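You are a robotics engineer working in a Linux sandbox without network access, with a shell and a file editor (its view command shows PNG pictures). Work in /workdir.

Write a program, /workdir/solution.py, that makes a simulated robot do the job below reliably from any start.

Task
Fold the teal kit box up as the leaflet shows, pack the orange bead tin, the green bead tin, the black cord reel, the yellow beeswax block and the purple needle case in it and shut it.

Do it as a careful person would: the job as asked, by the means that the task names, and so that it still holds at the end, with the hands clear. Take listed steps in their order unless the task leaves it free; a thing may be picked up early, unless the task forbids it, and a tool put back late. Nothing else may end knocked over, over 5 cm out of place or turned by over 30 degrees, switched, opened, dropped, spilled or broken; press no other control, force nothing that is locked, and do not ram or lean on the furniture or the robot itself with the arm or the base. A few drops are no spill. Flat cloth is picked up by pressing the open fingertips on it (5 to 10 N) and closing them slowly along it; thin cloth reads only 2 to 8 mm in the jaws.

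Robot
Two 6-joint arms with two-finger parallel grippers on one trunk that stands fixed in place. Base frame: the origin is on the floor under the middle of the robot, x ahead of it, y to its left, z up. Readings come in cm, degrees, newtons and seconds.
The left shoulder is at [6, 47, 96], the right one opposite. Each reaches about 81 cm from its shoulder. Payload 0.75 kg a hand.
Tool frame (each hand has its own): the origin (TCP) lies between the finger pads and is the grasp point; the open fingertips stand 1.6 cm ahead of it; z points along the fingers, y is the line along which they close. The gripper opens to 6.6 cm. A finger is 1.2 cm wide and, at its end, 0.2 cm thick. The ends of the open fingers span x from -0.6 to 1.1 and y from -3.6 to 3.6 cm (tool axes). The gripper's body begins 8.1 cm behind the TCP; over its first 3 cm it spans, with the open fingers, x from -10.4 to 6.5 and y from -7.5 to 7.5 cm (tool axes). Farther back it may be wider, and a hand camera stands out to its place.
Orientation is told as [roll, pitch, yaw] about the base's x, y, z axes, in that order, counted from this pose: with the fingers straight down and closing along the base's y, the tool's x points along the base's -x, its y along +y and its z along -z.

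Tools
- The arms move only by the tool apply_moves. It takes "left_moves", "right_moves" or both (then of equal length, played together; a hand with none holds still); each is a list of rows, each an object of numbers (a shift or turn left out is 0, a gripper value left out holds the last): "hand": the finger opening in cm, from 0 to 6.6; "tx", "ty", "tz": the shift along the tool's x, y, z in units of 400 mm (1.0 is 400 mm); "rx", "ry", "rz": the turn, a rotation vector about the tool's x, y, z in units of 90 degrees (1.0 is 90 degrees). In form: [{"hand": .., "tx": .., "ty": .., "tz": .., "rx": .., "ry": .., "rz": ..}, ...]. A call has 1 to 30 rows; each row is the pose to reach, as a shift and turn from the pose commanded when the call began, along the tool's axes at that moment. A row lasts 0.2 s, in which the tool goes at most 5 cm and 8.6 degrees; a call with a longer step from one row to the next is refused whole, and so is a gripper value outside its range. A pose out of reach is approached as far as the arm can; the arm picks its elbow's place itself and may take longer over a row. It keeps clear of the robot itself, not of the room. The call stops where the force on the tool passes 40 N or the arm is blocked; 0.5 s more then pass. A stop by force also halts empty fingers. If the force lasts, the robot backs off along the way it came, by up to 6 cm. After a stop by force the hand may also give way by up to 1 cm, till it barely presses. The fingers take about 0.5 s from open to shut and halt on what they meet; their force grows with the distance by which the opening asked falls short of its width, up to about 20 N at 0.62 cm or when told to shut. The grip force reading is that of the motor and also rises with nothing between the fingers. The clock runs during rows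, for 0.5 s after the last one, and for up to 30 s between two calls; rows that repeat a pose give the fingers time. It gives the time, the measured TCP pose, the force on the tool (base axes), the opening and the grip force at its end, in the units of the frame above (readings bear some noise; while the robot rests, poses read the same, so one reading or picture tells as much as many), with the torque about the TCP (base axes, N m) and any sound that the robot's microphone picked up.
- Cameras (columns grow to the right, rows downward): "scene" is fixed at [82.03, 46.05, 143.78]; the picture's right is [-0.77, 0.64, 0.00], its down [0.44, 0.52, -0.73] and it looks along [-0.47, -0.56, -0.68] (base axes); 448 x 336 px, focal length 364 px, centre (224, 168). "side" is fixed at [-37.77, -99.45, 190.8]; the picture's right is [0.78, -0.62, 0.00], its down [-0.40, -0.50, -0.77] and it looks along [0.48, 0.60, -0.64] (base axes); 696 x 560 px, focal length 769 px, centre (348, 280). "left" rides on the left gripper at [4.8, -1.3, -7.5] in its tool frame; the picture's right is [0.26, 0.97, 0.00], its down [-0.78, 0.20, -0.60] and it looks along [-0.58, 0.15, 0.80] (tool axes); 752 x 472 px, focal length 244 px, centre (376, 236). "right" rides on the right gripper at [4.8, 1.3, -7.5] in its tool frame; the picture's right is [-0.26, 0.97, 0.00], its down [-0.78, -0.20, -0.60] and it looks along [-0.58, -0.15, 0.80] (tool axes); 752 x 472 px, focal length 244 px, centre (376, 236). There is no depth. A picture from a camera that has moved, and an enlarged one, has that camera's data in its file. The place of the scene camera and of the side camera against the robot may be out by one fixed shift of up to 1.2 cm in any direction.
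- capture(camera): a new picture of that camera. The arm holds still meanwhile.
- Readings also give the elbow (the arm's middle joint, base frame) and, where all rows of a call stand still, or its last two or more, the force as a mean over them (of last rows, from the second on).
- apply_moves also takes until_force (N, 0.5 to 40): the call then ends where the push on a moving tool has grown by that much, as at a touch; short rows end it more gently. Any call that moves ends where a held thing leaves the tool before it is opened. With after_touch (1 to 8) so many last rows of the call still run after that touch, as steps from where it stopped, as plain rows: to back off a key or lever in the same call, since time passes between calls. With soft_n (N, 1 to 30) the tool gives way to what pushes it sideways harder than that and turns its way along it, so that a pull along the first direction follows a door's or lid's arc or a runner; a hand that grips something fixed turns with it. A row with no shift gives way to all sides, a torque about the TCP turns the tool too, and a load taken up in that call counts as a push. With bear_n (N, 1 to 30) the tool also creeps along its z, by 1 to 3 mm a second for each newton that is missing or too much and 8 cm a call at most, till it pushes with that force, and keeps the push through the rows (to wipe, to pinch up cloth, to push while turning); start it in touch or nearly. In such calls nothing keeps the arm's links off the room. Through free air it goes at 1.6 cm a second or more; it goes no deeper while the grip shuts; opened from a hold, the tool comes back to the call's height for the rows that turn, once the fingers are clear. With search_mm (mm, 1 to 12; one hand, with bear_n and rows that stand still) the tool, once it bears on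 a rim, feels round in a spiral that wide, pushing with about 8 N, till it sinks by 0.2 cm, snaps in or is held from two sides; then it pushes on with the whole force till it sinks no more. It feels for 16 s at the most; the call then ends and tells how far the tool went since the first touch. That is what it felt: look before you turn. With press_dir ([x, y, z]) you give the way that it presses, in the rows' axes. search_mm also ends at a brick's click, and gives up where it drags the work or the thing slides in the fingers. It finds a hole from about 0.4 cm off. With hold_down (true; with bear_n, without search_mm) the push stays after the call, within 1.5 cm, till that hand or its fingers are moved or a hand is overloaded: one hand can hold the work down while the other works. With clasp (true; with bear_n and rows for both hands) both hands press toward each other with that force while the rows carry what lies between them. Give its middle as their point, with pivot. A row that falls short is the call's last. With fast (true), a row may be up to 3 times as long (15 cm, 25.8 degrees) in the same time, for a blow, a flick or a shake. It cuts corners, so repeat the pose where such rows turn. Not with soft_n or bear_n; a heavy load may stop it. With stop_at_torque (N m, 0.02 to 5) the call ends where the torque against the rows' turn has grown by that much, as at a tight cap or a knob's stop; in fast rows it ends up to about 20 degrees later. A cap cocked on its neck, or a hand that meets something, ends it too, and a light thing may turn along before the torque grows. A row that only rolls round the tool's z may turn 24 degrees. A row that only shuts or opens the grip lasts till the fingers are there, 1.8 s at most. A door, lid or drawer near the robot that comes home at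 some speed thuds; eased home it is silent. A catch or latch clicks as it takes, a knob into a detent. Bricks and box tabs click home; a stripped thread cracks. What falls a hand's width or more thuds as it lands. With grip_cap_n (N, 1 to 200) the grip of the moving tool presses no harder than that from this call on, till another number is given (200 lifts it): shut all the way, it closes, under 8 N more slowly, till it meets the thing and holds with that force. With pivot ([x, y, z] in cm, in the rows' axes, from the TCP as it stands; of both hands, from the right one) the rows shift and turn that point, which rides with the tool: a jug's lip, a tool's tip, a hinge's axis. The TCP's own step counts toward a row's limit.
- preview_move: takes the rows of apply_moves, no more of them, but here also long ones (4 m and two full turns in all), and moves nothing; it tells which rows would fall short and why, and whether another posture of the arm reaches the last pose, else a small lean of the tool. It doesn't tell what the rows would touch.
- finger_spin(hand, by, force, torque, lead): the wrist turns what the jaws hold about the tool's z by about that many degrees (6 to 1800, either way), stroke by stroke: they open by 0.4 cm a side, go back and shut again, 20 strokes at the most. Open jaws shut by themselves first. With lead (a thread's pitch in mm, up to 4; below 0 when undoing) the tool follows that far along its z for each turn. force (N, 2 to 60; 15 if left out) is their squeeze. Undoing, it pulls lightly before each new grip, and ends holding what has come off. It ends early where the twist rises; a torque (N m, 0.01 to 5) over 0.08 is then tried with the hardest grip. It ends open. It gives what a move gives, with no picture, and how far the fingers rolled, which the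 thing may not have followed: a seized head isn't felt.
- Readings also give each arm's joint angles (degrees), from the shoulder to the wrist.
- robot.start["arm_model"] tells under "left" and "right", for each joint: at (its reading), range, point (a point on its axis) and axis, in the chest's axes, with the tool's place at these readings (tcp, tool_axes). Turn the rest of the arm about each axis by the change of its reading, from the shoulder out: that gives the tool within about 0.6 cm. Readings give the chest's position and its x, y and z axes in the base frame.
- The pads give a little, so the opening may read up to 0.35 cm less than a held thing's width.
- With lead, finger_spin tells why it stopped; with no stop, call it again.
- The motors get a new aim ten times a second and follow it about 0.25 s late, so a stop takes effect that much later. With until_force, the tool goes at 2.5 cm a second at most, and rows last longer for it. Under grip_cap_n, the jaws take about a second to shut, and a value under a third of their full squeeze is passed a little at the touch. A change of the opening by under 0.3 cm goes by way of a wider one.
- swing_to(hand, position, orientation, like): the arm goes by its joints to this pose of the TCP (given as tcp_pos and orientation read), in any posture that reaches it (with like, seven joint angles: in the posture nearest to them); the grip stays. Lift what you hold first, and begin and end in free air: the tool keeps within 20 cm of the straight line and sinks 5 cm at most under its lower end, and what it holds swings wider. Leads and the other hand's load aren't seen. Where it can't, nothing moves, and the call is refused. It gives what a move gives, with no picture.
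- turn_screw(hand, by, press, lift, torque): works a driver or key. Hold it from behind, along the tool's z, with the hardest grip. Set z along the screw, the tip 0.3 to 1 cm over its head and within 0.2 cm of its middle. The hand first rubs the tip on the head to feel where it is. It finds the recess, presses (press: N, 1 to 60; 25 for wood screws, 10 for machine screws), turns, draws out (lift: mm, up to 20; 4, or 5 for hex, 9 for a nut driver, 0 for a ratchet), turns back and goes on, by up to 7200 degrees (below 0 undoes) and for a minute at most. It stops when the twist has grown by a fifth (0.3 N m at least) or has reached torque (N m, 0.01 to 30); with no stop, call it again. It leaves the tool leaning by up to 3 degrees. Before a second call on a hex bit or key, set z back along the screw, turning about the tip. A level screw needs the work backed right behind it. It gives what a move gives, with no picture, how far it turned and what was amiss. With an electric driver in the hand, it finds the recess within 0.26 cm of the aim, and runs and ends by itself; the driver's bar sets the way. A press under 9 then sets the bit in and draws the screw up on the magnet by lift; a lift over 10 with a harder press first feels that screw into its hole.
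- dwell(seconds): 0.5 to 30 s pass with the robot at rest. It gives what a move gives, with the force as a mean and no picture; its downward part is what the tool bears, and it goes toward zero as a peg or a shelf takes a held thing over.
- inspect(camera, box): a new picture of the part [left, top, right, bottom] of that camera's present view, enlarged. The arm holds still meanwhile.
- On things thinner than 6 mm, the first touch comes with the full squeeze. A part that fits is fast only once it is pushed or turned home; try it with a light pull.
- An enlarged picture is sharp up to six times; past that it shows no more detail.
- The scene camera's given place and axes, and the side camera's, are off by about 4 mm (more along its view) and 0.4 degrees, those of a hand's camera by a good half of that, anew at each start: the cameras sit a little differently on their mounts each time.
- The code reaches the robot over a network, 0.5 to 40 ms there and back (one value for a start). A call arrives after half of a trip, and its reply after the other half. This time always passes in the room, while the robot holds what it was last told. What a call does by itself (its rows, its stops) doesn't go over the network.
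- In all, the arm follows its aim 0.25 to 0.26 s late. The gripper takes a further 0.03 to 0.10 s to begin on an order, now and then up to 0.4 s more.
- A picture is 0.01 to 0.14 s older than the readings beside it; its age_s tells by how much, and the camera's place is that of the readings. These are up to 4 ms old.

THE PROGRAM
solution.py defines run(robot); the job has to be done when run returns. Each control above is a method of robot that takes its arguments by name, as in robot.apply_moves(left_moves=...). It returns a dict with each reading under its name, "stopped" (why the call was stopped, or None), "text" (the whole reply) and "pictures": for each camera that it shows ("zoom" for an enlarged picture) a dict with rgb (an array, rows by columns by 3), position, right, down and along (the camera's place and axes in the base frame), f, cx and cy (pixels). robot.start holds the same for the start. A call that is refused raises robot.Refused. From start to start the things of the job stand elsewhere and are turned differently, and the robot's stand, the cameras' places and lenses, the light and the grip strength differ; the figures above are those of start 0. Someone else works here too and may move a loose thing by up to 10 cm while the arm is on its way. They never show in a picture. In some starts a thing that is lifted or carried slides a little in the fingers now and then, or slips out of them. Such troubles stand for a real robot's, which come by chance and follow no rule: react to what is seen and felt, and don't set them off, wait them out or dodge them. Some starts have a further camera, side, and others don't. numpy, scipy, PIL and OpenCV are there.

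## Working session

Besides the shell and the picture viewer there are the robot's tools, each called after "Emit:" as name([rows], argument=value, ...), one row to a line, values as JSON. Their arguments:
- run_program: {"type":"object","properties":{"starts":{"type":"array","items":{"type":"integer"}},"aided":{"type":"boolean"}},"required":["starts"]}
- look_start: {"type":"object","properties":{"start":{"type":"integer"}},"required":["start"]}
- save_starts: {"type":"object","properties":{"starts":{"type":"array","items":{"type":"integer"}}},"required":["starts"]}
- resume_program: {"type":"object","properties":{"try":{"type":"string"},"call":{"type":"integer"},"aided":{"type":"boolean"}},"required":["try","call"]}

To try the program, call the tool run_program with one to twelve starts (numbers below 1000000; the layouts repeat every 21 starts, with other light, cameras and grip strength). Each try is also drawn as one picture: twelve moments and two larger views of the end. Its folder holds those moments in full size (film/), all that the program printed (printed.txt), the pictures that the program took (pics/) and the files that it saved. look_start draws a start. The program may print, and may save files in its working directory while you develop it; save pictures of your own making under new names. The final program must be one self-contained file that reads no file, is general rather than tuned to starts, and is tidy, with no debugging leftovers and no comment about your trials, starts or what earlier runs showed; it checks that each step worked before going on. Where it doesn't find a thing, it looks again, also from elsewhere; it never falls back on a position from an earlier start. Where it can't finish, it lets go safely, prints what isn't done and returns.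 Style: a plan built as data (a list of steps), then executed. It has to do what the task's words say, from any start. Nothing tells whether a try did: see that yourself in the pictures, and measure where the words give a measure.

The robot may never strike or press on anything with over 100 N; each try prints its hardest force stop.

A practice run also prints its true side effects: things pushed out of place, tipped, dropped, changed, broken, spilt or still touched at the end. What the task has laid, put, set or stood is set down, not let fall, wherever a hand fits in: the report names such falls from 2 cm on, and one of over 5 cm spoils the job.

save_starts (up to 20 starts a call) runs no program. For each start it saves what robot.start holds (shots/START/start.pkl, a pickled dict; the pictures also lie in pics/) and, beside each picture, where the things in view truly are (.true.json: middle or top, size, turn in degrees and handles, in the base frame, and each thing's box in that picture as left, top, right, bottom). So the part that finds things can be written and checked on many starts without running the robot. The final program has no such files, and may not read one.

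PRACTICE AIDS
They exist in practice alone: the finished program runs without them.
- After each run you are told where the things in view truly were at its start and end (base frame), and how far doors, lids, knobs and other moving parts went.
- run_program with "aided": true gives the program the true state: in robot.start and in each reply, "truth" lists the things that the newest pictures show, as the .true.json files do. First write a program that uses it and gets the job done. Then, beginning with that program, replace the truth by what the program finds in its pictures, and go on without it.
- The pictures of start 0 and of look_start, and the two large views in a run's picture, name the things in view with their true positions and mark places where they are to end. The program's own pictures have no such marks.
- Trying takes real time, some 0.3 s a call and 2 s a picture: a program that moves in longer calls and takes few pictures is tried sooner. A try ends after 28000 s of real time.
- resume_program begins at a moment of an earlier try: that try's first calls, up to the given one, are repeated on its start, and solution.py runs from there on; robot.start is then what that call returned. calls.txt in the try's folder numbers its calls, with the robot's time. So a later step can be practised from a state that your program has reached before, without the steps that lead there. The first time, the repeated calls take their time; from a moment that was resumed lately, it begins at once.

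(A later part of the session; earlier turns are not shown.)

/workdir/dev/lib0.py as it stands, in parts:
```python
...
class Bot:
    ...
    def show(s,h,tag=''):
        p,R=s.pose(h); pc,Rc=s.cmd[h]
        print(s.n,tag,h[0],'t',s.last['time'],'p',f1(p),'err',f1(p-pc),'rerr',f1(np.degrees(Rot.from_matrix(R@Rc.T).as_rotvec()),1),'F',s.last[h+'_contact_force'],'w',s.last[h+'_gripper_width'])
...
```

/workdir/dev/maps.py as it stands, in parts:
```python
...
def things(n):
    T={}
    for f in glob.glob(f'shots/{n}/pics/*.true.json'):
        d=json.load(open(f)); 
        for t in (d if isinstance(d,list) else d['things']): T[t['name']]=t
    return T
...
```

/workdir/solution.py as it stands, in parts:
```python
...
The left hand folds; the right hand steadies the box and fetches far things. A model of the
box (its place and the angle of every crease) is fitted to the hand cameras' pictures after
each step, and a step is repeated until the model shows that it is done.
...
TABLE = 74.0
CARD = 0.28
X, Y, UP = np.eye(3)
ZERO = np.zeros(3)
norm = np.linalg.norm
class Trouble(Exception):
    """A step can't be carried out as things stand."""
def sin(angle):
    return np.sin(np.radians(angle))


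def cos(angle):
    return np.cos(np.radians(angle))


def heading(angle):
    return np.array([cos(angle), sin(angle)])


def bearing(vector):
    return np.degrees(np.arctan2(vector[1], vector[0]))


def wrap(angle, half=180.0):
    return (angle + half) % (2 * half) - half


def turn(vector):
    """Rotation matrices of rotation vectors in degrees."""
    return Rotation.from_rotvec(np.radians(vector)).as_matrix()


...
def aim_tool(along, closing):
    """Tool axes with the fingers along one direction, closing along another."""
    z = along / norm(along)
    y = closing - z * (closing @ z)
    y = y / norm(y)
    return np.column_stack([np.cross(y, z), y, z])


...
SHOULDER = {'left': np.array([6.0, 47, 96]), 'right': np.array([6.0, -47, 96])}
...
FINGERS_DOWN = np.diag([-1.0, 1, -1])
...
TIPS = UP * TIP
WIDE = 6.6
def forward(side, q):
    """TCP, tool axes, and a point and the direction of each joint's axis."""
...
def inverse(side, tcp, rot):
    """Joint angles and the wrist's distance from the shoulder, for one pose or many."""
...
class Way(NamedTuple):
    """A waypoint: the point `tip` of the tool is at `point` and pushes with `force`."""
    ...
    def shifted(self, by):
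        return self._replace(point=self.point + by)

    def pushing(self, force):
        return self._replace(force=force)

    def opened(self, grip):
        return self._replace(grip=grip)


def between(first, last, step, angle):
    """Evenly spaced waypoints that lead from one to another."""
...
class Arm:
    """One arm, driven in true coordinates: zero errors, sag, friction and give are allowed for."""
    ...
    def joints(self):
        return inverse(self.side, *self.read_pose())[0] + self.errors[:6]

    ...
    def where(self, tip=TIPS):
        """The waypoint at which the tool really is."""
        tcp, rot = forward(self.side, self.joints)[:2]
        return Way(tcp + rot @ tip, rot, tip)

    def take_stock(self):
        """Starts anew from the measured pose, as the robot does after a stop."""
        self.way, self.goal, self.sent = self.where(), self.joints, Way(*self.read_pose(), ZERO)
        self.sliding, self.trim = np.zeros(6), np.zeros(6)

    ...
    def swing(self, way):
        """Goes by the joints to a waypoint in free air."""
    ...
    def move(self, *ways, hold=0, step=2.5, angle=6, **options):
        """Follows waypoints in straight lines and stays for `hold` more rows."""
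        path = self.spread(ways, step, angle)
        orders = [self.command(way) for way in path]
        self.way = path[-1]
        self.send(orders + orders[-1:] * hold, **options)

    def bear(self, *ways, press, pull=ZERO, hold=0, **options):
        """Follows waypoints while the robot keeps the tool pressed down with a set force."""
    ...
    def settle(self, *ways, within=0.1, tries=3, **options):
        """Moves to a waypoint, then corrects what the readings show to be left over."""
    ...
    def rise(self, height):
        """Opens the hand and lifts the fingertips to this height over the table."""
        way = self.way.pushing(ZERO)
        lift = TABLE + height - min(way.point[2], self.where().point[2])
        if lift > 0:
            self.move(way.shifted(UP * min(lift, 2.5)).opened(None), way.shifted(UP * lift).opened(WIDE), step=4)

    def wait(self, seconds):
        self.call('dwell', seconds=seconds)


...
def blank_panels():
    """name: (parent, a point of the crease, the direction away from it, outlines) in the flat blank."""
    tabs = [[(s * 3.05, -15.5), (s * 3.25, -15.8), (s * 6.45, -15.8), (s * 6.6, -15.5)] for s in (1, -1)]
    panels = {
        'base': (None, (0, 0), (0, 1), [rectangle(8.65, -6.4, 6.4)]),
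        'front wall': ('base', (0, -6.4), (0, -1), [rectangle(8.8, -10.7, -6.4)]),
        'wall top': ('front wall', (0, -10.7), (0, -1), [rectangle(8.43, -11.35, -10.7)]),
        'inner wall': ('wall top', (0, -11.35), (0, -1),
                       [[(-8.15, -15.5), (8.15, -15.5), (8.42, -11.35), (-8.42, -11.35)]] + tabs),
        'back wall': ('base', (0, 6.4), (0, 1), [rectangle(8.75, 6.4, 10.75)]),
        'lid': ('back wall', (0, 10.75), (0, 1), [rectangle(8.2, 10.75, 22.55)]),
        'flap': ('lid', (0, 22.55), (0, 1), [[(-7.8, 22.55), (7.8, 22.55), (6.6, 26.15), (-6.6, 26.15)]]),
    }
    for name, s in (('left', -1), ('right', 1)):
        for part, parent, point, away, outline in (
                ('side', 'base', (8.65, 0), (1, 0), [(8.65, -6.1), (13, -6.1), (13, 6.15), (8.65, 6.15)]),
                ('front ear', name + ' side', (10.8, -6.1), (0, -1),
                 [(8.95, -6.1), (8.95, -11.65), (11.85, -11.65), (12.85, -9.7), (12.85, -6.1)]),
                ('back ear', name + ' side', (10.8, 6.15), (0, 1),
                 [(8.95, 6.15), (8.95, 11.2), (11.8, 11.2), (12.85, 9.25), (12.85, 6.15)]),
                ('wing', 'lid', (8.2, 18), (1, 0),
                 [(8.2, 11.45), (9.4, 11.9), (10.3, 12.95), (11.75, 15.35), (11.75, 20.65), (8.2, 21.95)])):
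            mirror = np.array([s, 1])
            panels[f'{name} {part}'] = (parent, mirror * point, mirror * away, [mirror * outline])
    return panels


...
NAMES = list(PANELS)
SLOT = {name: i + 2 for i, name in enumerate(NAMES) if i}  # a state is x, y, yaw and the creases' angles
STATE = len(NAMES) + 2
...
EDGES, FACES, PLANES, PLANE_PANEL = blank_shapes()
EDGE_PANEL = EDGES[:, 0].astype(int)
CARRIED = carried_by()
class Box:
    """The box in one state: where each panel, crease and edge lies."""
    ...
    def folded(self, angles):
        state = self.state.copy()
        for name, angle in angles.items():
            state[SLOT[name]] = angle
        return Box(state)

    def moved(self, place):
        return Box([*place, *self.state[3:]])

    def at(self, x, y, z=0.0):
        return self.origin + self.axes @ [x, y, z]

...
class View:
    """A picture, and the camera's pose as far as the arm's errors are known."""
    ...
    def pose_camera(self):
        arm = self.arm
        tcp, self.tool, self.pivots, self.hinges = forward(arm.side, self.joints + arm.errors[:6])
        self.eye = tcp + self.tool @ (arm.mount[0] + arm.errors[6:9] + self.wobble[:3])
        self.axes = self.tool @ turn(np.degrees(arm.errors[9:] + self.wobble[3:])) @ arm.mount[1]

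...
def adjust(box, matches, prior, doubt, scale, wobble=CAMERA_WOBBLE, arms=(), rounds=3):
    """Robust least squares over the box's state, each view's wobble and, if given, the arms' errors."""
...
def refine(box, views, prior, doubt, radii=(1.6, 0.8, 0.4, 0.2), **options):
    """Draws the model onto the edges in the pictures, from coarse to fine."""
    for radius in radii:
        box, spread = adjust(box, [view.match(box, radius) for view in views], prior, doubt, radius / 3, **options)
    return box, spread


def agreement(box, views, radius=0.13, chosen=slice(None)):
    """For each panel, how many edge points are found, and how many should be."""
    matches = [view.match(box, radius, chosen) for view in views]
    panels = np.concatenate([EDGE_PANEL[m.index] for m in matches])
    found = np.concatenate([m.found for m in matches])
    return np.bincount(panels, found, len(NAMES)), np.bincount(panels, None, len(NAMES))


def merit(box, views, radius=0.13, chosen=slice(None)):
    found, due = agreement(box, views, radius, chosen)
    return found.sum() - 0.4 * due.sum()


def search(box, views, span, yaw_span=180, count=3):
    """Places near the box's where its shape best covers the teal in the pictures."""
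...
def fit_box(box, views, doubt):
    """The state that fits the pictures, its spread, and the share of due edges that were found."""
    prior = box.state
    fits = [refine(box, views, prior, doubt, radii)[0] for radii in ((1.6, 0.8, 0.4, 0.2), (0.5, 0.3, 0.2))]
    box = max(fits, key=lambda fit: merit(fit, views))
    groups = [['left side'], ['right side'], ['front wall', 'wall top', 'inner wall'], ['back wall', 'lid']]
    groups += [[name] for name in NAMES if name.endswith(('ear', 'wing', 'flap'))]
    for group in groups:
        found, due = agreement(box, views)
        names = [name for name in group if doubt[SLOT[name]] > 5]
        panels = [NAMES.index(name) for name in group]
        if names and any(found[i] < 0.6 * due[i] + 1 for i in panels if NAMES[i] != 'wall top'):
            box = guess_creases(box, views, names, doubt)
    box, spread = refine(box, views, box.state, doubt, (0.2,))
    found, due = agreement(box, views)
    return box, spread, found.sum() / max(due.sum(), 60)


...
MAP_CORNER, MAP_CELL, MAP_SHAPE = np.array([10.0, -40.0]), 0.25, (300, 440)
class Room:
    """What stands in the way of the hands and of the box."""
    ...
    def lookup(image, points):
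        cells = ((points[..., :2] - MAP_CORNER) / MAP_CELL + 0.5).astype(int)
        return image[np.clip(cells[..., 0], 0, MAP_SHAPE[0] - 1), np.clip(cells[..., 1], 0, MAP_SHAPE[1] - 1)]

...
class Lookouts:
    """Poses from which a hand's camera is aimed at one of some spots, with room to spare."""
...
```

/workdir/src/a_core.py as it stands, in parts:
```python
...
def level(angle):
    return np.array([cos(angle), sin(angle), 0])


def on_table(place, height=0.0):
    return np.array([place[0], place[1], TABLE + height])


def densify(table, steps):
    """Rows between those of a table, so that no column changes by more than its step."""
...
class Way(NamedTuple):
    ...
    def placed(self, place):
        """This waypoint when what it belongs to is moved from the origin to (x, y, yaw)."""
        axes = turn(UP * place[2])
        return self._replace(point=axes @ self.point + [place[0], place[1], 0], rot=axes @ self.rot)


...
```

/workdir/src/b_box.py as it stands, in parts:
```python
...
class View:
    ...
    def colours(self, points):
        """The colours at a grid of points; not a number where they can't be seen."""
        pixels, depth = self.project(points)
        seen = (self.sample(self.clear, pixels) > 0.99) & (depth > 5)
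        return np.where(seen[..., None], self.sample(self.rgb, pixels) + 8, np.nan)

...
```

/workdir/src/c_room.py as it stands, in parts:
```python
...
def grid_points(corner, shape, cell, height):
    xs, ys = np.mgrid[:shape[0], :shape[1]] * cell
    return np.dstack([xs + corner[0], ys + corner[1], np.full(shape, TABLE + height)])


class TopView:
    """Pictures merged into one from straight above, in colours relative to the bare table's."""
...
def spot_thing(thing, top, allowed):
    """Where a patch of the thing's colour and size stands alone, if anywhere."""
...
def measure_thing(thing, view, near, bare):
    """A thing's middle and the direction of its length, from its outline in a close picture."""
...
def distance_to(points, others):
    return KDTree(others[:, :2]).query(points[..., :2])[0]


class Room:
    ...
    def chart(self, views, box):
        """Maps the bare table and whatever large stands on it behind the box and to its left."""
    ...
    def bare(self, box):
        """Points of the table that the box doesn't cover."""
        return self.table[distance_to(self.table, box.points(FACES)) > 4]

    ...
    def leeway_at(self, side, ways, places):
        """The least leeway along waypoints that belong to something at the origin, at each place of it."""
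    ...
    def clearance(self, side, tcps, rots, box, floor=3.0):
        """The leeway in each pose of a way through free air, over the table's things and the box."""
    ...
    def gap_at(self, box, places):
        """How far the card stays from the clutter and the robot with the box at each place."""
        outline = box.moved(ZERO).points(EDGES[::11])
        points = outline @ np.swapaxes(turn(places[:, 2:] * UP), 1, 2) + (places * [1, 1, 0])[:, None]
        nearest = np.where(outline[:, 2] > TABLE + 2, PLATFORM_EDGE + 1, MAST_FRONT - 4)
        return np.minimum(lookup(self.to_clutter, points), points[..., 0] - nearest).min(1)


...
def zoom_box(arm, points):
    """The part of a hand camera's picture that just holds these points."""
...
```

View /workdir/pics/m.png

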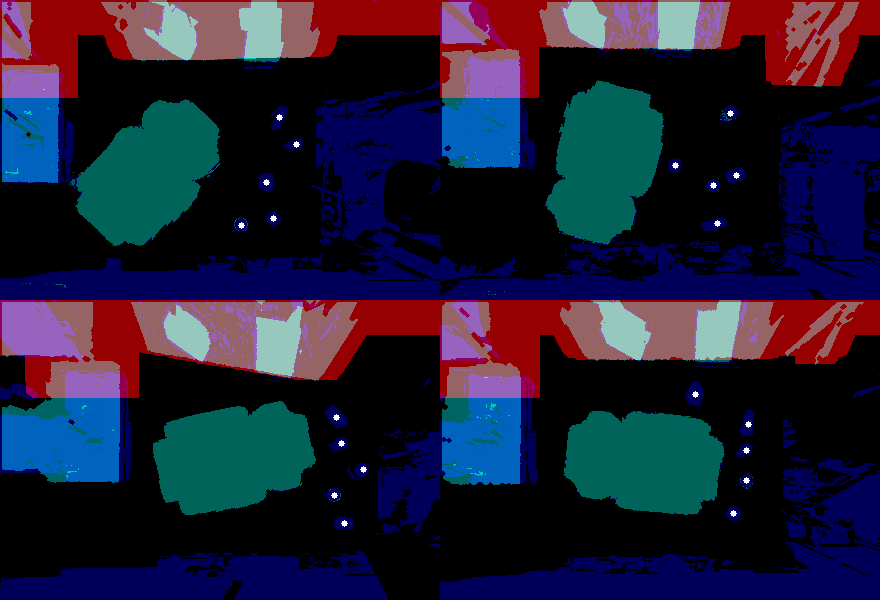

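```bash
cd /workdir && cat > src/d_tasks.py <<'E'


# ---------------------------------------------------------------- the tasks

class Section:
    """The upright plane across a crease; a spot in it is (outward from the crease, above the table).

    At a positive tilt the hand leans inward and its outer finger is the higher one.
    `flip` is 1 or -1 and tells which way round the hand is turned.
    """

    def __init__(self, box, at, out, flip):
        self.origin, self.out, self.flip = box.at(*at), box.axes @ [*out, 0], flip

    def middle(self, spot, tilt, grip=None, press=0, offset=0):
        rot = turn(np.cross(self.out, UP) * tilt) @ aim_tool(-UP, -self.out * self.flip)
        return Way(self.origin + self.out * spot[0] + UP * spot[1], rot, TIPS + Y * self.flip * offset, grip, -UP * press)

    def inner(self, spot, tilt, width, press=0):
        return self.middle(spot, tilt, width, press, width / 2)

    def outer(self, spot, tilt, width, press=0):
        return self.middle(spot, tilt, width, press, -width / 2)

    def tips(self, arm):
        """Where the inner and the outer fingertip really are."""
        points = [arm.where(TIPS + Y * self.flip * side * arm.width / 2).point for side in (1, -1)]
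        return (np.array(points) - self.origin) @ np.column_stack([self.out, UP])


def along_card(*links, face=CARD / 2):
    """The spot on the card's outer face at the end of (length, angle) links from a crease."""
    spot, direction = np.array([0, CARD / 2]), 0
    for length, angle in links:
        direction += angle
        spot = spot + length * heading(direction)
    return spot + face * heading(direction - 90)


class Task:
    """Something to be done to the box, attempted until `done` holds for what the cameras show.

    `course` gives, for each arm, the waypoints that decide where the box has to stand,
    and `outcome` the angles that the creases should have afterwards.
    """
    choices, outcome, tries = (1, -1), {}, 4

    def course(self, box, choice):
        return {}


class Fold(Task):
    """Turns a panel up and well past its goal, so that it springs back to it."""
    tries = 8
    SPAN, STEEP, PRESS_TILT = 6.3, 42, 35

    def __init__(self, name, creases, at, out, length, peak, least, rest, overhang=0.0, dwell=0):
        self.name, self.creases, self.at, self.out, self.length = name, creases, at, out, length
        self.peak, self.least, self.overhang, self.dwell = peak, least, overhang, dwell
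        self.outcome = dict(zip(creases, rest))

    def angle(self, box):
        return sum(box[name] for name in self.creases)

    def done(self, job):
        return self.angle(job.box) >= self.least

    def course(self, box, flip):
        section, length = Section(box, self.at, self.out, flip), self.length
        steepest = min(self.peak, 132)
        return {'left': [section.outer((length + 1 + self.overhang, 8), -4, self.SPAN),
                         section.outer((length + 1, 0.3), -22, 4), section.outer((length + 0.5, 0), -4, self.SPAN),
                         section.inner((length - self.SPAN, 0.3), self.STEEP, 5.6),
                         section.outer(along_card((length - 1.6, steepest)), steepest - 90, 0.3)]}

    def attempt(self, job, flip):
        section, angle = Section(job.box, self.at, self.out, flip), self.angle(job.box)
        if angle < 17:
            self.crack(job, section, angle)
            return {self.creases[0]: 25}
        if angle > self.least - 15:
            self.peak = min(168, self.peak + 1.5 * (self.least + 3 - angle))
        self.turn_over(job, section, angle)
        return self.outcome

    def crack(self, job, section, angle):
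        """The inner finger holds the card down; the outer one bears on the edge and levers it up."""
        arm, span = job.left, self.SPAN
        edge = along_card((self.length, angle))[0]
        reach, tilt = edge + 0.5, -2.4
        job.travel(arm, section.outer((reach + self.overhang, 8), -4.5, span))
        arm.move(section.outer((reach + self.overhang, 5), -4.5, span), section.outer((reach, 1), -4.5, span))
        arm.move(section.outer((reach, 0.15), -4.5, span), step=0.4, hold=1)
        arm.bear(section.outer((reach, 0), -4.5, span), press=2, hold=2)
        for nudge in (1.2, 0.5, 0.5, 0.5):
            if section.tips(arm)[1, 0] < edge:
                break
            arm.bear(*[section.outer((reach - nudge * t, 0), -4.5, span) for t in (0.3, 0.6, 1)], press=2, hold=2)
            reach -= nudge
        pin = (reach - span, 0.3)
        arm.bear(section.outer((reach, 0), -3.4, span), section.inner(pin, tilt, span), press=10, hold=1)
        for _ in range(3):
            arm.bear(section.inner(pin, tilt, span), press=20, hold=3)
            step = np.diff(section.tips(arm)[:, 1])[0] + CARD - 0.02
            job.note('level', step, section.tips(arm))
            if abs(step) < 0.05:
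                break
            tilt -= np.clip(np.degrees(step / span), -1, 1)
        arm.bear(section.inner(pin, tilt, span).opened(0), press=20, hold=3, grip_cap_n=12)
        job.note('shut', section.tips(arm))
        behind = span - self.length
        ways = [section.inner((pin[0], 0.3 + 0.2 * sin(max(t, 0))), t,
                              behind * cos(t) + np.sqrt(self.length ** 2 - (behind * sin(t)) ** 2)).opened(0)
                for t in (*(tilt + np.arange(0.7, 3, 0.7)), *np.arange(2, self.STEEP + 1, 2.5))]
        for part in (ways[:4], ways[4:9], ways[9:15], ways[15:]):
            arm.bear(*part, press=20)
            job.note('tilt', section.tips(arm))
        arm.bear(ways[-1], press=20, hold=4)
        arm.rise(9)

    def turn_over(self, job, section, angle):
        """Scoops the raised edge, pinches the panel and turns it; then one finger presses it further."""
        arm, edge = job.left, along_card((self.length, angle))
        first = np.clip(angle + 35, 68, 90)
        low = max(0.3, edge[1] - 1.9 * sin(first))
        hold_at = self.length - (edge[1] - low) / sin(first)
        scoop = (edge[0] - (edge[1] - low) / np.tan(np.radians(first - 5)) - 0.2, low)
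        wide, tilt = 4 + self.overhang, first - 90

        def pinched(at_angle, press=3.0):
            return section.outer(along_card((hold_at, at_angle)), at_angle - 90, 0.3, press).opened(0)

        job.travel(arm, section.outer(edge + (1.5, 6 + 2 * self.overhang), tilt, wide))
        arm.move(section.outer((edge[0] + 1.2, edge[1] + 3), tilt, wide), section.outer((edge[0] + 1, low + 1.2), tilt, wide))
        arm.move(section.outer((edge[0] + 0.6, low), tilt, wide), section.outer(scoop, tilt, wide), step=0.4, hold=1)
        job.note('scoop', section.tips(arm))
        arm.move(*[section.outer(scoop, tilt, width) for width in np.linspace(wide, 1.4, 4)[1:]],
                 section.outer(np.add(scoop, (0, 0.2)), tilt, 1).opened(0), hold=1)
        job.note('grip', section.tips(arm))
        steepest = min(self.peak, 132)
        arm.move(*[pinched(a) for a in np.linspace(first, steepest, 9)], hold=1)
        job.note('turned', section.tips(arm))
        if arm.width > 0.08 and self.peak > steepest:
            width = (along_card((hold_at, self.peak))[1] - 0.35) / sin(self.PRESS_TILT)
            presses = [section.outer(along_card((hold_at, a)), t, w, f) for a, t, w, f in densify(
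                [(steepest, steepest - 90, 0.65, 5), (steepest + 6, 39, width, 9), (self.peak, self.PRESS_TILT, width, 16)],
                (4, 9, 0.7, 9))]
            arm.move(*presses, hold=4)
            job.note('pressed', section.tips(arm))
        if self.dwell:
            arm.wait(self.dwell)
        last = max(first, 0.62 * self.peak)
        arm.move(*[section.outer(along_card((hold_at, a)), t, w) for a, t, w in densify(
            [(min(self.peak, 140), min(steepest - 90, 35), max(1.5, arm.width)), (last, last - 90, 3 + self.overhang)], (9, 6, 9))])
        arm.rise(9 + 2 * self.overhang)


class Ear(Task):
    """One fingertip stands on the base like a compass's point; the other sweeps the ear in."""
    PIVOT = (1.7, -4.0)
    SWEEP = densify([(122, 6.6, -16, 9), (105, 6.6, -16, 9), (80, 6.6, 3, 10), (76, 6.2, 6, 10), (66, 5.0, 13, 9),
                     (56, 3.7, 16, 9), (43, 2.0, 18, 8), (27, 0.6, 20, -4)], (5.1, 0.48, 5, 4.1))

    def __init__(self, side, end, least, dwell):
        self.name, self.least, self.dwell = f'{side} {end} ear', least, dwell
        self.corner = np.array([-1 if side == 'left' else 1, -1 if end == 'front' else 1])
        self.outcome = {self.name: least + 3}

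    def done(self, job):
        return job.box[self.name] >= self.least

    def ways(self, box, flip):
        inward, onward = box.axes @ X * -self.corner[0], box.axes @ Y * self.corner[1]
        pivot = box.at(*self.corner * (8.65, 6.1)) + inward * self.PIVOT[0] + onward * self.PIVOT[1]
        ways = []
        for angle, width, lean, tilt in self.SWEEP:
            out, ahead = inward * cos(angle) + onward * sin(angle), inward * sin(angle) - onward * cos(angle)
            rot = turn(np.cross(out, UP) * tilt) @ turn(np.cross(UP, ahead) * lean) @ aim_tool(-UP, -out * flip)
            ways.append(Way(pivot + UP * (0.3 + 0.6 * abs(sin(lean))), rot, TIPS + Y * flip * width / 2, width))
        return ways

    def course(self, box, flip):
        ways = self.ways(box, flip)
        return {'left': [ways[0].shifted(UP * 8), *ways[::6], ways[-1]]}

    def attempt(self, job, flip):
        arm, ways = job.left, self.ways(job.box, flip)
        begin = 0 if job.box[self.name] < 15 else min(8, int(job.box[self.name] / 12))
        job.travel(arm, ways[begin].shifted(UP * 8))
        arm.move(ways[begin].shifted(UP * 1.5))
        arm.move(ways[begin], step=0.6, hold=1)
        arm.bear(ways[begin], press=14, hold=3)
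        arm.bear(*ways[begin + 1:], press=14, hold=2)
        job.note('swept')
        if self.dwell:
            arm.wait(self.dwell)
        arm.bear(*ways[:11:-1], press=14)
        arm.rise(9)
        self.dwell = min(30, self.dwell + 12)
        return self.outcome


class RollOver(Task):
    """Rolls the wall top and the inner wall over the front ears and squeezes the tabs into their slots."""
    name, outcome = 'inner wall', {'front wall': 90, 'wall top': 82, 'inner wall': 97}
    PINCH_AT, PRESS_AT = 2.6, 3.45

    def done(self, job):
        return job.box['front wall'] > 80 and job.box['wall top'] + job.box['inner wall'] > 160

    @staticmethod
    def spot(angles, at):
        return along_card(*zip((4.3, 0.65, at), angles))

    def course(self, box, flip):
        section = Section(box, (0, -6.4), (0, -1), flip)
        return {'left': [section.middle((2, 13), 8), section.middle((-1, 6), 52), section.middle((-3.5, 5.5), -28),
                         section.middle((-3, 1.5), 0)]}

    def attempt(self, job, flip):
        arm, section = job.left, Section(job.box, (0, -6.4), (0, -1), flip)
        rest = np.array([job.box[name] for name in self.outcome])

        def bent(total):
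            return rest + (total - rest.sum()) * np.array([0.42, 0.46, 0.12])

        def pinch(angles, grip, at=self.PINCH_AT, press=0):
            return section.outer(self.spot(angles, at), min(angles.sum(), 142) - 90, 0.3, press).opened(grip)

        job.travel(arm, pinch(rest, None, 8).shifted(UP))
        arm.move(pinch(rest, 3.5, 6), pinch(rest, 3.5), hold=1)
        arm.move(pinch(rest, 0), hold=2)
        job.note('grip', section.tips(arm))
        if arm.width < 0.08:
            return arm.rise(13)
        arm.move(*[pinch(bent(total), 0, press=2) for total in np.linspace(rest.sum(), 142, 6)], hold=1)
        job.note('turned', section.tips(arm))
        for table in ([(144, 0.1, 52, 0.65, 3), (150, 0.4, 42, 1.6, 4), (160, 0.9, 22, 2.5, 4)],
                      [(160, 0.9, 22, 2.5, 4), (160, 1.0, -30, 2.5, 4), (160, 1.0, -30, 0.85, 4)]):
            arm.move(*[section.outer(self.spot(bent(total), self.PINCH_AT) - (drag, 0), tilt, width, press)
                       for total, drag, tilt, width, press in densify(table, (4, 9, 7, 0.55, 9))])
            job.note('outer', section.tips(arm))
        start = (*(self.spot(bent(160), self.PRESS_AT) - (1.0, 0)), -20, 0.85, 4)
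        rows = [start, (*start[:2], 4, 0.85, 4), (*start[:2], 4, 5.3, 4)]
        for angles, drag, tilt, width, press in (((88, 78, 16), 1.7, 0, 5.3, 6), ((90, 85, 30), 1.9, -4, 4.6, 7),
                                                 ((90, 88, 47), 1.9, -4, 3.6, 7), ((90, 88, 60), 1.8, -4, 2.8, 5)):
            rows.append((*(self.spot(angles, self.PRESS_AT) - (drag, 0)), tilt, width, press))
        wall = rows[-1][0] + rows[-1][3]
        rows += [(wall - 1.9, 1.6, -5, 1.9, 2), (wall - 1.1, 1.7, -6, 1.1, 0)]
        for i in range(len(rows) - 1):
            arm.move(*[section.inner((r, z), tilt, width, press) for r, z, tilt, width, press
                       in densify(rows[i:i + 2], (0.6, 0.6, 7, 0.6, 9))[1:]])
            job.note('inner', section.tips(arm))
        for tilt, height in ((-6, 1.7), (-10, 2.1), (-16, 2.4)):
            arm.move(section.middle((wall - 0.5, height), tilt, 0), hold=3)
            job.note('squeeze', section.tips(arm))
            if arm.width < 1.15:
                break
        arm.move(section.middle((wall - 0.5, 1.8), 8, 0, 4), section.middle((wall - 0.5, 1.7), 0, 0, 7), hold=2)
        job.note('square', section.tips(arm))
        locked = 0.5 < arm.width < 1.15
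        arm.move(section.middle((wall - 0.5, 1.8), 0, 4), hold=1)
        arm.rise(12)
        return self.outcome if locked else {}


class SteadiedTask(Task):
    """Work on the back wall and the lid, while the right hand holds the front wall down."""

    @staticmethod
    def hold(box):
        along = box.axes @ [0, sin(54), -cos(54)]
        rot = max((aim_tool(along, box.axes @ X * flip) for flip in (1, -1)), key=lambda rot: rot[2, 0])
        return Way(box.at(5.8, -6.3, 4.45), rot, TIPS - X * 0.6, 3.5)

    def course(self, box, flip):
        hold = self.hold(box)
        return {'right': [hold.shifted(UP * 4 - 3 * hold.rot[:, 2]), hold],
                'left': self.left_course(Section(box, (-3, 6.4), (0, 1), flip))}

    def attempt(self, job, flip):
        hold = self.hold(job.box)
        clear = hold.shifted(UP * 4 - 3 * hold.rot[:, 2])
        job.travel(job.right, clear)
        job.right.settle(hold.shifted(UP * 0.8), within=0.08, tries=4)
        job.right.move(hold.pushing(-UP * 12), hold=2)
        self.work(job, Section(job.box, (-3, 6.4), (0, 1), flip))
        job.right.move(hold.shifted(UP * 1.5), clear)
        return self.outcome


class RaiseBack(SteadiedTask):
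    """Lifts the lid by its flap till the back wall stands upright, and eases it back."""
    name, outcome = 'back wall', {'back wall': 46, 'lid': 3}

    def done(self, job):
        return job.box['back wall'] >= 35

    @staticmethod
    def flap(section, lift, direction, at, grip=None):
        return section.middle(along_card((16.15, lift), (at, direction - lift), face=0), direction - 90, grip)

    def left_course(self, section):
        return [self.flap(section, *pose) for pose in ((0, 58, 8), (0, 58, 1.9), (46, 98, 1.9), (92, 138, 1.9))]

    def work(self, job, section):
        arm, box = job.left, job.box
        lift = bearing(along_card((4.35, box['back wall']), (11.8, box['lid'])))
        direction = max(58, box['back wall'] + box['lid'] + box['flap'])
        job.travel(arm, self.flap(section, lift, direction, 8).shifted(UP * 2), alone=False)
        arm.move(self.flap(section, lift, direction, 5.5, 3), self.flap(section, lift, direction, 1.9, 3), hold=1)
        arm.move(self.flap(section, lift, direction, 1.9, 0), hold=2)
        job.note('grip', section.tips(arm))
        arm.move(*[self.flap(section, *pose, 1.9) for pose in np.linspace((lift, direction), (92, 138), 20)], hold=10)
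        job.note('raised', section.tips(arm))
        arm.move(*[self.flap(section, *pose, 1.9) for pose in np.linspace((92, 138), (48, 101), 10)])
        arm.move(self.flap(section, 48, 101, 1.9, 4), hold=1)
        arm.move(self.flap(section, 48, 101, 8, WIDE))


class Shut(SteadiedTask):
    """Pushes the lid over from behind, bends the flap in ahead of it and presses the lid home."""
    name, outcome = 'lid', {'back wall': 90, 'lid': 90, 'flap': 90}
    # the lid's angle, the flap's, how far from their crease the two fingers bear, the back wall's give
    TUCK = ((44, 50, 2.2, 2.2, 0), (47, 70, 2.2, 2.2, 0), (49, 90, 2.2, 2.2, 0), (51, 106, 2.1, 2.2, 0.2),
            (60, 108, 2.1, 2.5, 0.4), (68, 106, 2.1, 3.0, 0.4), (74, 104, 2.0, 3.3, 0.4))
    # the outer fingertip's spot and the hand's tilt
    HOME = ((-7.8, 6.3, 19), (-7.9, 5.9, 18), (-8.2, 5.5, 10), (-8.5, 5.1, 2), (-8.7, 4.8, -6))

    def done(self, job):
        return job.box['back wall'] > 80 and job.box['back wall'] + job.box['lid'] > 175

    @staticmethod
    def behind(section, lift, shift=(0, 0)):
        if lift > 90:
            spot = along_card((4.35, 90), (9.6, lift - 90))
        else:
            spot = 16.2 * heading(lift) - (0.05, np.interp(lift, [35, 75], [4, 2.2]))
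        return section.outer(spot + shift, np.interp(lift, [100, 130], [0, -24]), 6.4)

    @staticmethod
    def astride(section, lid, flap, on_flap, on_lid, give):
        inner = along_card((4.35, 90), (11.8, lid), (on_flap, flap)) + (give, 0)
        outer = along_card((4.35, 90), (11.8 - on_lid, lid)) + (give, 0)
        return section.middle((inner + outer) / 2, bearing(outer - inner), norm(outer - inner))

    def left_course(self, section):
        return [self.behind(section, 38, (2, 11)), *[self.behind(section, lift) for lift in (38, 90, 130)],
                *[self.astride(section, *pose) for pose in self.TUCK[::3]], section.outer((-8.7, 4.5), -6, 3.6)]

    def work(self, job, section):
        arm, box = job.left, job.box
        lift = min(85, bearing(along_card((4.35, box['back wall']), (11.8, box['lid']))) - 8)
        job.travel(arm, self.behind(section, lift, (2, 11)), alone=False)
        arm.move(self.behind(section, lift, (2, 0)))
        arm.move(*[self.behind(section, angle) for angle in np.linspace(lift, 130, 24)], hold=1)
        job.note('over', section.tips(arm))
        for pose in self.TUCK:
            arm.settle(self.astride(section, *pose), within=0.2, tries=1)
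            job.note('tuck', section.tips(arm))
        width = arm.way.grip
        for reach, height, tilt in self.HOME:
            arm.settle(section.outer((reach, height), tilt, width), within=0.25, tries=1)
            job.note('home', section.tips(arm))
        arm.move(section.outer((-8.7, 4.5), -6, width, 5), hold=2)
        arm.wait(5)
        arm.move(section.outer((-8.7, 5.8), -6, width), hold=1)
        arm.rise(16)


class Pack(Task):
    """Puts a thing in its slot, by way of a nearer spot on the table if need be."""
    tries = 7

    def __init__(self, thing):
        self.thing, self.name = thing, thing.name

    def done(self, job):
        return job.inside(self.thing)

    def attempt(self, job, _):
        x, y, angle = self.thing.slot
        slots = np.array([(*job.box.at(x, y)[:2], job.box.place[2] + angle + half, 0) for half in (0, 180)])
        if not job.transfer(self.thing, slots, CARD):
            spots = job.free_spots(self.thing, job.box.points(FACES))
            spots[:, 3] += norm(spots[:, :2] - (33, job.box.place[1] - 4), axis=1) / 2
            if not job.transfer(self.thing, spots, 0):
                raise Trouble(f'no hand can take the {self.name}')
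        return {}


def side_panel(side):
    sign = -1 if side == 'left' else 1
    return Fold(f'{side} side', [f'{side} side'], (8.65 * sign, 0), (sign, 0), 4.35, 152, 85, [88])


def wing(side):
    sign = -1 if side == 'left' else 1
    return Fold(f'{side} wing', [f'{side} wing'], (8.2 * sign, 18), (sign, 0), 3.55, 152, 84, [87])


def make_plan():
    """The leaflet's steps and the packing; within a step the order is free."""
    sides = ('left', 'right')
    return [
        ('raise the sides', [side_panel(side) for side in sides]),
        ('turn the ears in', [Ear(side, 'front', 72, 0) for side in sides] + [Ear(side, 'back', 82, 12) for side in sides]),
        ('crease the wall top', [Fold('wall top', ['wall top', 'inner wall'], (0, -10.7), (0, -1), 4.8, 142, 68, [68, 7])]),
        ('raise the front wall', [Fold('front wall', ['front wall'], (0, -6.4), (0, -1), 4.42, 93, 42, [50], 1.3, 20)]),
        ('roll the inner wall over', [RollOver()]),
        ('turn the wings and the flap in', [wing(side) for side in sides]
         + [Fold('flap', ['flap'], (0, 22.55), (0, 1), 3.6, 110, 48, [55])]),
        ('raise the back wall', [RaiseBack()]),
        *[(f'pack the {thing.name}', [Pack(thing)]) for thing in THINGS],
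        ('shut the lid', [Shut()]),
    ]
E
cat > src/e_job.py <<'E'


# ---------------------------------------------------------------- where the box can stand

GRID = np.mgrid[28:59:2, -2:47:2, -180:180:10]
PLACES = GRID.reshape(3, -1).T.astype(float)
PARKS = {'left': Way(np.array([28.0, 48, 108]), FINGERS_DOWN, ZERO),
         'right': Way(np.array([30.0, -46, 108]), FINGERS_DOWN, ZERO)}


def grid_links():
    """Pairs of neighbouring places, and how far the card moves between them."""
    cells, links = np.indices(GRID.shape[1:]).reshape(3, -1).T, []
    for step in np.mgrid[-1:2, -1:2, -1:2].reshape(3, -1).T[14:]:
        ends = cells + step
        ends[:, 2] %= GRID.shape[3]
        keep = np.flatnonzero(np.all((ends >= 0) & (ends < GRID.shape[1:]), 1))
        links.append((keep, np.ravel_multi_index(ends[keep].T, GRID.shape[1:]), np.full(len(keep), norm(step * [2, 2, 2.5]))))
    return [np.concatenate(part) for part in zip(*links)]


LINKS = grid_links()


def handles(box):
    """Ways to take hold of the box at the origin: pinching a raised side, or pressing on a flat one."""
    ways = []
    for name, sign in (('left side', -1), ('right side', 1)):
        for flip in (1, -1):
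            if box[name] > 60:
                ways.append(Way(on_table((8.65 * sign, 1), 2.9), aim_tool(-UP, X * flip), grip=0))
            elif box[name] < 17:
                ways.append(Way(on_table((10.8 * sign, 0), CARD), aim_tool(-UP, Y * flip), grip=WIDE))
    return ways or [Way(on_table(ZERO, CARD), aim_tool(-UP, Y * flip), grip=WIDE) for flip in (1, -1)]


def fingertips(ways):
    """The low places where the fingers will be."""
    tips = np.array([way.tcp + way.rot @ (TIPS + Y * side * (way.grip or 0) / 2 * 1.4) for way in ways for side in (1, -1)])
    return tips[tips[:, 2] < TABLE + 3] if len(tips) else np.zeros((0, 3))


# ---------------------------------------------------------------- the job

class Job:
    """What is known about the box, the things and the room, and the moves that all tasks share."""

    def __init__(self, robot):
        self.robot, self.room = robot, Room()
        self.left, self.right = self.arms = Arm(robot, 'left'), Arm(robot, 'right')
        self.box, self.things, self.views, self.parked, self.maps = None, {}, [], set(), {}
        self.active = self.left

    def note(self, *values):
        pass

    # ------------------------------------------------------------ getting about

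    def travel(self, arm, way, alone=True):
        """Goes by the joints to a waypoint in free air, over the lowest arch that clears everything."""
        other = self.arms[arm is self.left]
        if alone and other.side not in self.parked:
            self.travel(other, PARKS[other.side], alone=False)
            self.parked.add(other.side)
        self.parked.discard(arm.side)
        self.active = arm
        first, last, routes = arm.joints, inverse(arm.side, way.tcp, way.rot)[0], []
        for before, after in ((0, 0), (0, 7), (7, 0), (7, 7), (0, 16), (16, 0), (16, 16), (28, 28)):
            corners = [first, first - np.radians(before) * np.eye(6)[1], last - np.radians(after) * np.eye(6)[1], last]
            poses = [forward(arm.side, q)[:2] for q in densify(corners, 0.16)]
            room = self.room.clearance(arm.side, *map(np.array, zip(*poses)), self.box)
            spare = min(0, room.min() - min(2, room[0], room[-1]) + 0.3)
            routes.append((spare, [corners[i] for i, lift in ((1, before), (2, after)) if lift]))
            if spare == 0:
                break
        for q in max(routes, key=lambda route: route[0])[1]:
            arm.swing(Way(*forward(arm.side, q)[:2], ZERO))
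        arm.swing(way._replace(grip=None, force=ZERO))

    def let_go(self):
        """Opens both hands where they are and lifts them clear."""
        for arm in self.arms:
            for _ in range(2):
                try:
                    if arm.side not in self.parked:
                        arm.rise(min(max(12, arm.way.point[2] - TABLE + 3), 25))
                    break
                except Trouble:
                    continue

    # ------------------------------------------------------------ looking

    def shoot(self, arm, points=None):
        if arm.width < WIDE - 0.2:
            arm.move(arm.way.opened(WIDE), hold=1)
        if points is None:
            return View(self.robot.capture(camera=arm.side)['pictures'][arm.side], arm)
        return View(self.robot.inspect(camera=arm.side, box=zoom_box(arm, points))['pictures']['zoom'], arm)

    def visit(self, lookouts, score):
        """Goes to the best lookout that the arm finds a way to."""
        for _ in range(4):
            best = score.argmax()
            try:
                self.travel(lookouts.arm, lookouts.way(best))
                return best
            except Trouble:
                score = score - 9 * (norm(lookouts.joints - lookouts.joints[best], axis=1) < 0.5)
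        raise Trouble(f'the {lookouts.arm.side} hand gets to no place to look from')

    def scan(self, arm, area, views, count):
        """Adds pictures until each point of an area has been seen twice from nearby, or for `count` times."""
        spots = area[np.linspace(0, len(area) - 1, 9).astype(int)]
        lookouts = Lookouts(arm, self.room, self.box, spots, (32, 42), (0, 22))
        sees = lookouts.sees(area) & (norm(area - lookouts.eyes[:, None], axis=2) < 48)
        for _ in range(count):
            seen = sum((np.isfinite(view.colours(area[None])[0, :, 0]) & (norm(area - view.eye, axis=1) < 48)
                        for view in views), np.zeros(len(area)))
            gain = sees @ np.clip(2 - seen, 0, 2) ** 2 / len(area)
            if gain.max() < 0.04:
                break
            self.visit(lookouts, gain - 0.02 * lookouts.effort)
            views.append(self.shoot(arm))

    @staticmethod
    def match_blank(guesses, view):
        """The best fit of the flat blank to one picture whose camera may be well off."""
        fits = []
        for guess in guesses:
            box = refine(guess, [view], guess.state, FLAT_DOUBT, (2.5, 1.6, 0.8, 0.4, 0.2, 0.15), wobble=LOOSE_CAMERA)[0]
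            found, due = agreement(box, [view])
            fits.append((found.sum() - 0.4 * due.sum(), found.sum() / max(due.sum(), 60), box, view.match(box, 0.15)))
            view.wobble = np.zeros(6)
            view.pose_camera()
        return max(fits, key=lambda fit: fit[0])[1:]

    def find_blank(self):
        """Finds the flat blank, from high above the table."""
        area = grid_points((22, -10), (11, 15), 4, 0).reshape(-1, 3)
        lookouts = Lookouts(self.left, self.room, None, [on_table((43, y)) for y in (6, 16, 26)], (48,), (0, 15, 25))
        score = lookouts.sees(area).mean(1) - 0.1 * lookouts.effort
        for _ in range(5):
            used = self.visit(lookouts, score)
            view, scene = self.shoot(self.left), View(self.robot.capture(camera='scene')['pictures']['scene'])
            guesses = search(Box([42, 18] + [0] * (STATE - 2)), [view, scene], 20)
            share, box, match = self.match_blank([fine for guess in guesses for fine in search(guess, [view], 4, 0)], view)
            if share > 0.65:
                return box, match
            score -= 0.5 * (norm(lookouts.joints - lookouts.joints[used], axis=1) < 1)
        raise Trouble("the flat box isn't to be seen")

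    def calibrate(self):
        """Learns the arms' zero errors and the cameras' seats from varied pictures of the blank."""
        self.box, first = self.find_blank()
        matches, points = [first], self.box.points(EDGES[::12])
        spots = [self.box.at(x, y) for x, y in ((0, 5), (-9, -6), (9, -6), (-8, 17), (8, 17))]
        for arm, distances, slants in ((self.left, (22, 30), (0, 20, 35)), (self.right, (24, 32, 42), (0, 20, 35, 50))):
            lookouts = Lookouts(arm, self.room, self.box, spots, distances, slants)
            worth = lookouts.sees(points).mean(1) / norm(lookouts.eyes - points.mean(0), axis=1)
            novelty, chosen = np.full(len(worth), 2.0), []
            for _ in range(7):
                chosen.append((worth * novelty).argmax())
                novelty = np.minimum(novelty, norm((lookouts.joints - lookouts.joints[chosen[-1]]) * [2, 2, 2, 1.3, 1.6, 0.6], axis=1))
            for i in sorted(chosen, key=lambda i: -lookouts.joints[i, 5] * np.sign(arm.joints[5])):
                self.visit(lookouts, -norm(lookouts.joints - lookouts.joints[i], axis=1))
                view = self.shoot(arm)
                share, _, match = self.match_blank(search(self.box, [view], 8, 10), view)
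                matches += [match] * int(share > 0.6)
            if sum(match.view.arm is arm for match in matches) < 3:
                raise Trouble(f"the {arm.side} hand's camera doesn't make out the box")
        for scale in (3, 1, 0.3, 0.08):
            self.box = adjust(self.box, matches, self.box.state, FLAT_DOUBT, scale, arms=self.arms)[0]
        for arm in self.arms:
            arm.take_stock()
        self.views = [match.view for match in matches]

    def survey(self):
        """Calibrates, maps the table and finds the five things."""
        self.calibrate()
        self.scan(self.right, grid_points((25, -26), (11, 11), 4, 0).reshape(-1, 3), self.views, 4)
        self.scan(self.left, grid_points((28, 18), (12, 10), 4, 0).reshape(-1, 3), self.views, 2)
        self.room.chart(self.views, self.box)
        self.spot(THINGS, self.views)
        for thing in THINGS:
            if thing not in self.things:
                self.seek(thing)
        self.rightmost = min(place[1] for place in self.things.values())

    def spot(self, things, views):
        """Notes where these things show in the pictures, and tells whether all of them did."""
        top = TopView(views, MAP_POINTS + UP * 1.9, self.room.bare(self.box))
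        allowed = (self.room.to_clutter > 1.5) & (MAP_POINTS[..., 0] > 20) & (MAP_POINTS[..., 1] > -32)
        spots = {thing: spot_thing(thing, top, allowed) for thing in things}
        for thing, spot in spots.items():
            if spot is not None:
                like = top.like(thing) * (norm(top.points[..., :2] - spot, axis=2) < thing.radius + 0.3)
                offsets = (top.points[..., :2] - spot) @ [1, 1j]
                self.things[thing] = np.array([*spot, np.degrees(np.angle(np.sum(like * offsets ** 2))) / 2])
        return all(spot is not None for spot in spots.values())

    def seek(self, thing):
        """Looks for a thing round where it was last seen, then all over the table."""
        middles = [self.things[thing][:2]] * (thing in self.things) + [(42, -10), (42, 12), (42, 32)]
        for middle in middles:
            views = []
            area = grid_points(np.subtract(middle, 16), (9, 9), 4, 0).reshape(-1, 3)
            self.scan(self.left if middle[1] > 5 else self.right, area[(area[:, 0] > 22) & (area[:, 0] < 66)], views, 3)
            if views and self.spot([thing], views):
                return
        raise Trouble(f"the {thing.name} isn't to be found")

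    def look(self, expected=None, arm=None):
        """Fits the model to new pictures; the creases that were worked on may be far from what is expected."""
        expected, arm = expected or {}, arm or self.left
        prior = self.box.folded(expected)
        doubt = np.array([3, 3, 10] + [40 if name in expected else 2.5 for name in NAMES[1:]], float)
        worked = CARRIED[EDGE_PANEL][:, [NAMES.index(name) for name in expected]].any(1)
        outline, focus = prior.points(EDGES[::10]), prior.points(EDGES[worked | ~worked.any()][::4])
        lookouts = Lookouts(arm, self.room, prior, [outline.mean(0), (outline.mean(0) + focus.mean(0)) / 2], (30, 37), (0, 17, 32))
        score = (lookouts.sees(outline).mean(1) + lookouts.sees(focus).mean(1) - 0.07 * lookouts.effort
                 - 0.006 * norm(lookouts.eyes - focus.mean(0), axis=1) - 0.5 * lookouts.sights[:, 2])
        self.views = []
        for count in range(5):
            used = self.visit(lookouts, score)
            score -= 0.6 * (lookouts.sights @ lookouts.sights[used] > cos(26))
            self.views = self.views[-2:] + [self.shoot(arm, outline if count < 2 else None)]
            fits = [fit_box(prior, self.views, doubt)]
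            if fits[0][2] < 0.8:
                starts = [prior] + [self.box] * (count > 0)
                fits += [fit_box(guess, self.views, doubt if count < 2 else np.maximum(doubt, 6))
                         for start in starts for guess in search(start, self.views, 12, 30, 1)]
            box, spread, share = max(fits, key=lambda fit: merit(fit[0], self.views))
            self.note('look', count, share, spread[[SLOT[name] for name in expected]])
            if share > 0.8 - 0.07 * count and all(spread[SLOT[name]] < 1.2 + 2 * count for name in expected if name in SEEN_WELL):
                self.box = box
                return
        raise Trouble("the box can't be made out")

    # ------------------------------------------------------------ moving the box

    def loose_things(self):
        return [thing for thing in self.things if not self.inside(thing)]

    def inside(self, thing):
        x, y, _ = (on_table(self.things[thing]) - self.box.origin) @ self.box.axes
        return abs(x) < 7.3 and -4.4 < y < 4.8

    def in_the_way(self, points, places, margin):
        """For each loose thing, at which places of the box some of its low points would touch it."""
        points, axes = points[points[:, 2] < TABLE + 3], turn(places[:, 2:] * UP)
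        return {thing: distance_to(np.einsum('ni,nij->nj', on_table(self.things[thing]) - places * [1, 1, 0], axes), points)
                < thing.radius + margin for thing in self.loose_things()}

    def fitness(self, task, box, places):
        """The leeway that a task has at each place of the box, for each of its choices."""
        box = box.moved(ZERO)
        return np.array([np.min([self.room.leeway_at(side, ways, places) for side, ways in task.course(box, choice).items()]
                                + [np.full(len(places), 9.0)], 0) for choice in task.choices])

    def workspace(self, task):
        """The card and the fingertips' places in a task, for the box at the origin."""
        box = self.box.moved(ZERO)
        return np.concatenate([box.points(FACES), fingertips(task.course(box, task.choices[0]).get('left', []))])

    def ready(self, task):
        return self.fitness(task, self.box, self.box.place[None]).max() > 0.3

    def choose_route(self, tasks):
        """The first stretch, in one hold, of the cheapest way to a place that suits the next tasks."""
        box, count = self.box, len(PLACES)
        gap = self.room.gap_at(box, PLACES)
        toll = (1 + 25 * np.clip(1.5 - gap, 0, 9) + 3 * sum(self.in_the_way(box.moved(ZERO).points(FACES), PLACES, 1.2).values())
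                + 9 * np.clip(self.rightmost + 4 - PLACES[:, 1], 0, 9))
        holds, links, starts = handles(box), [], []
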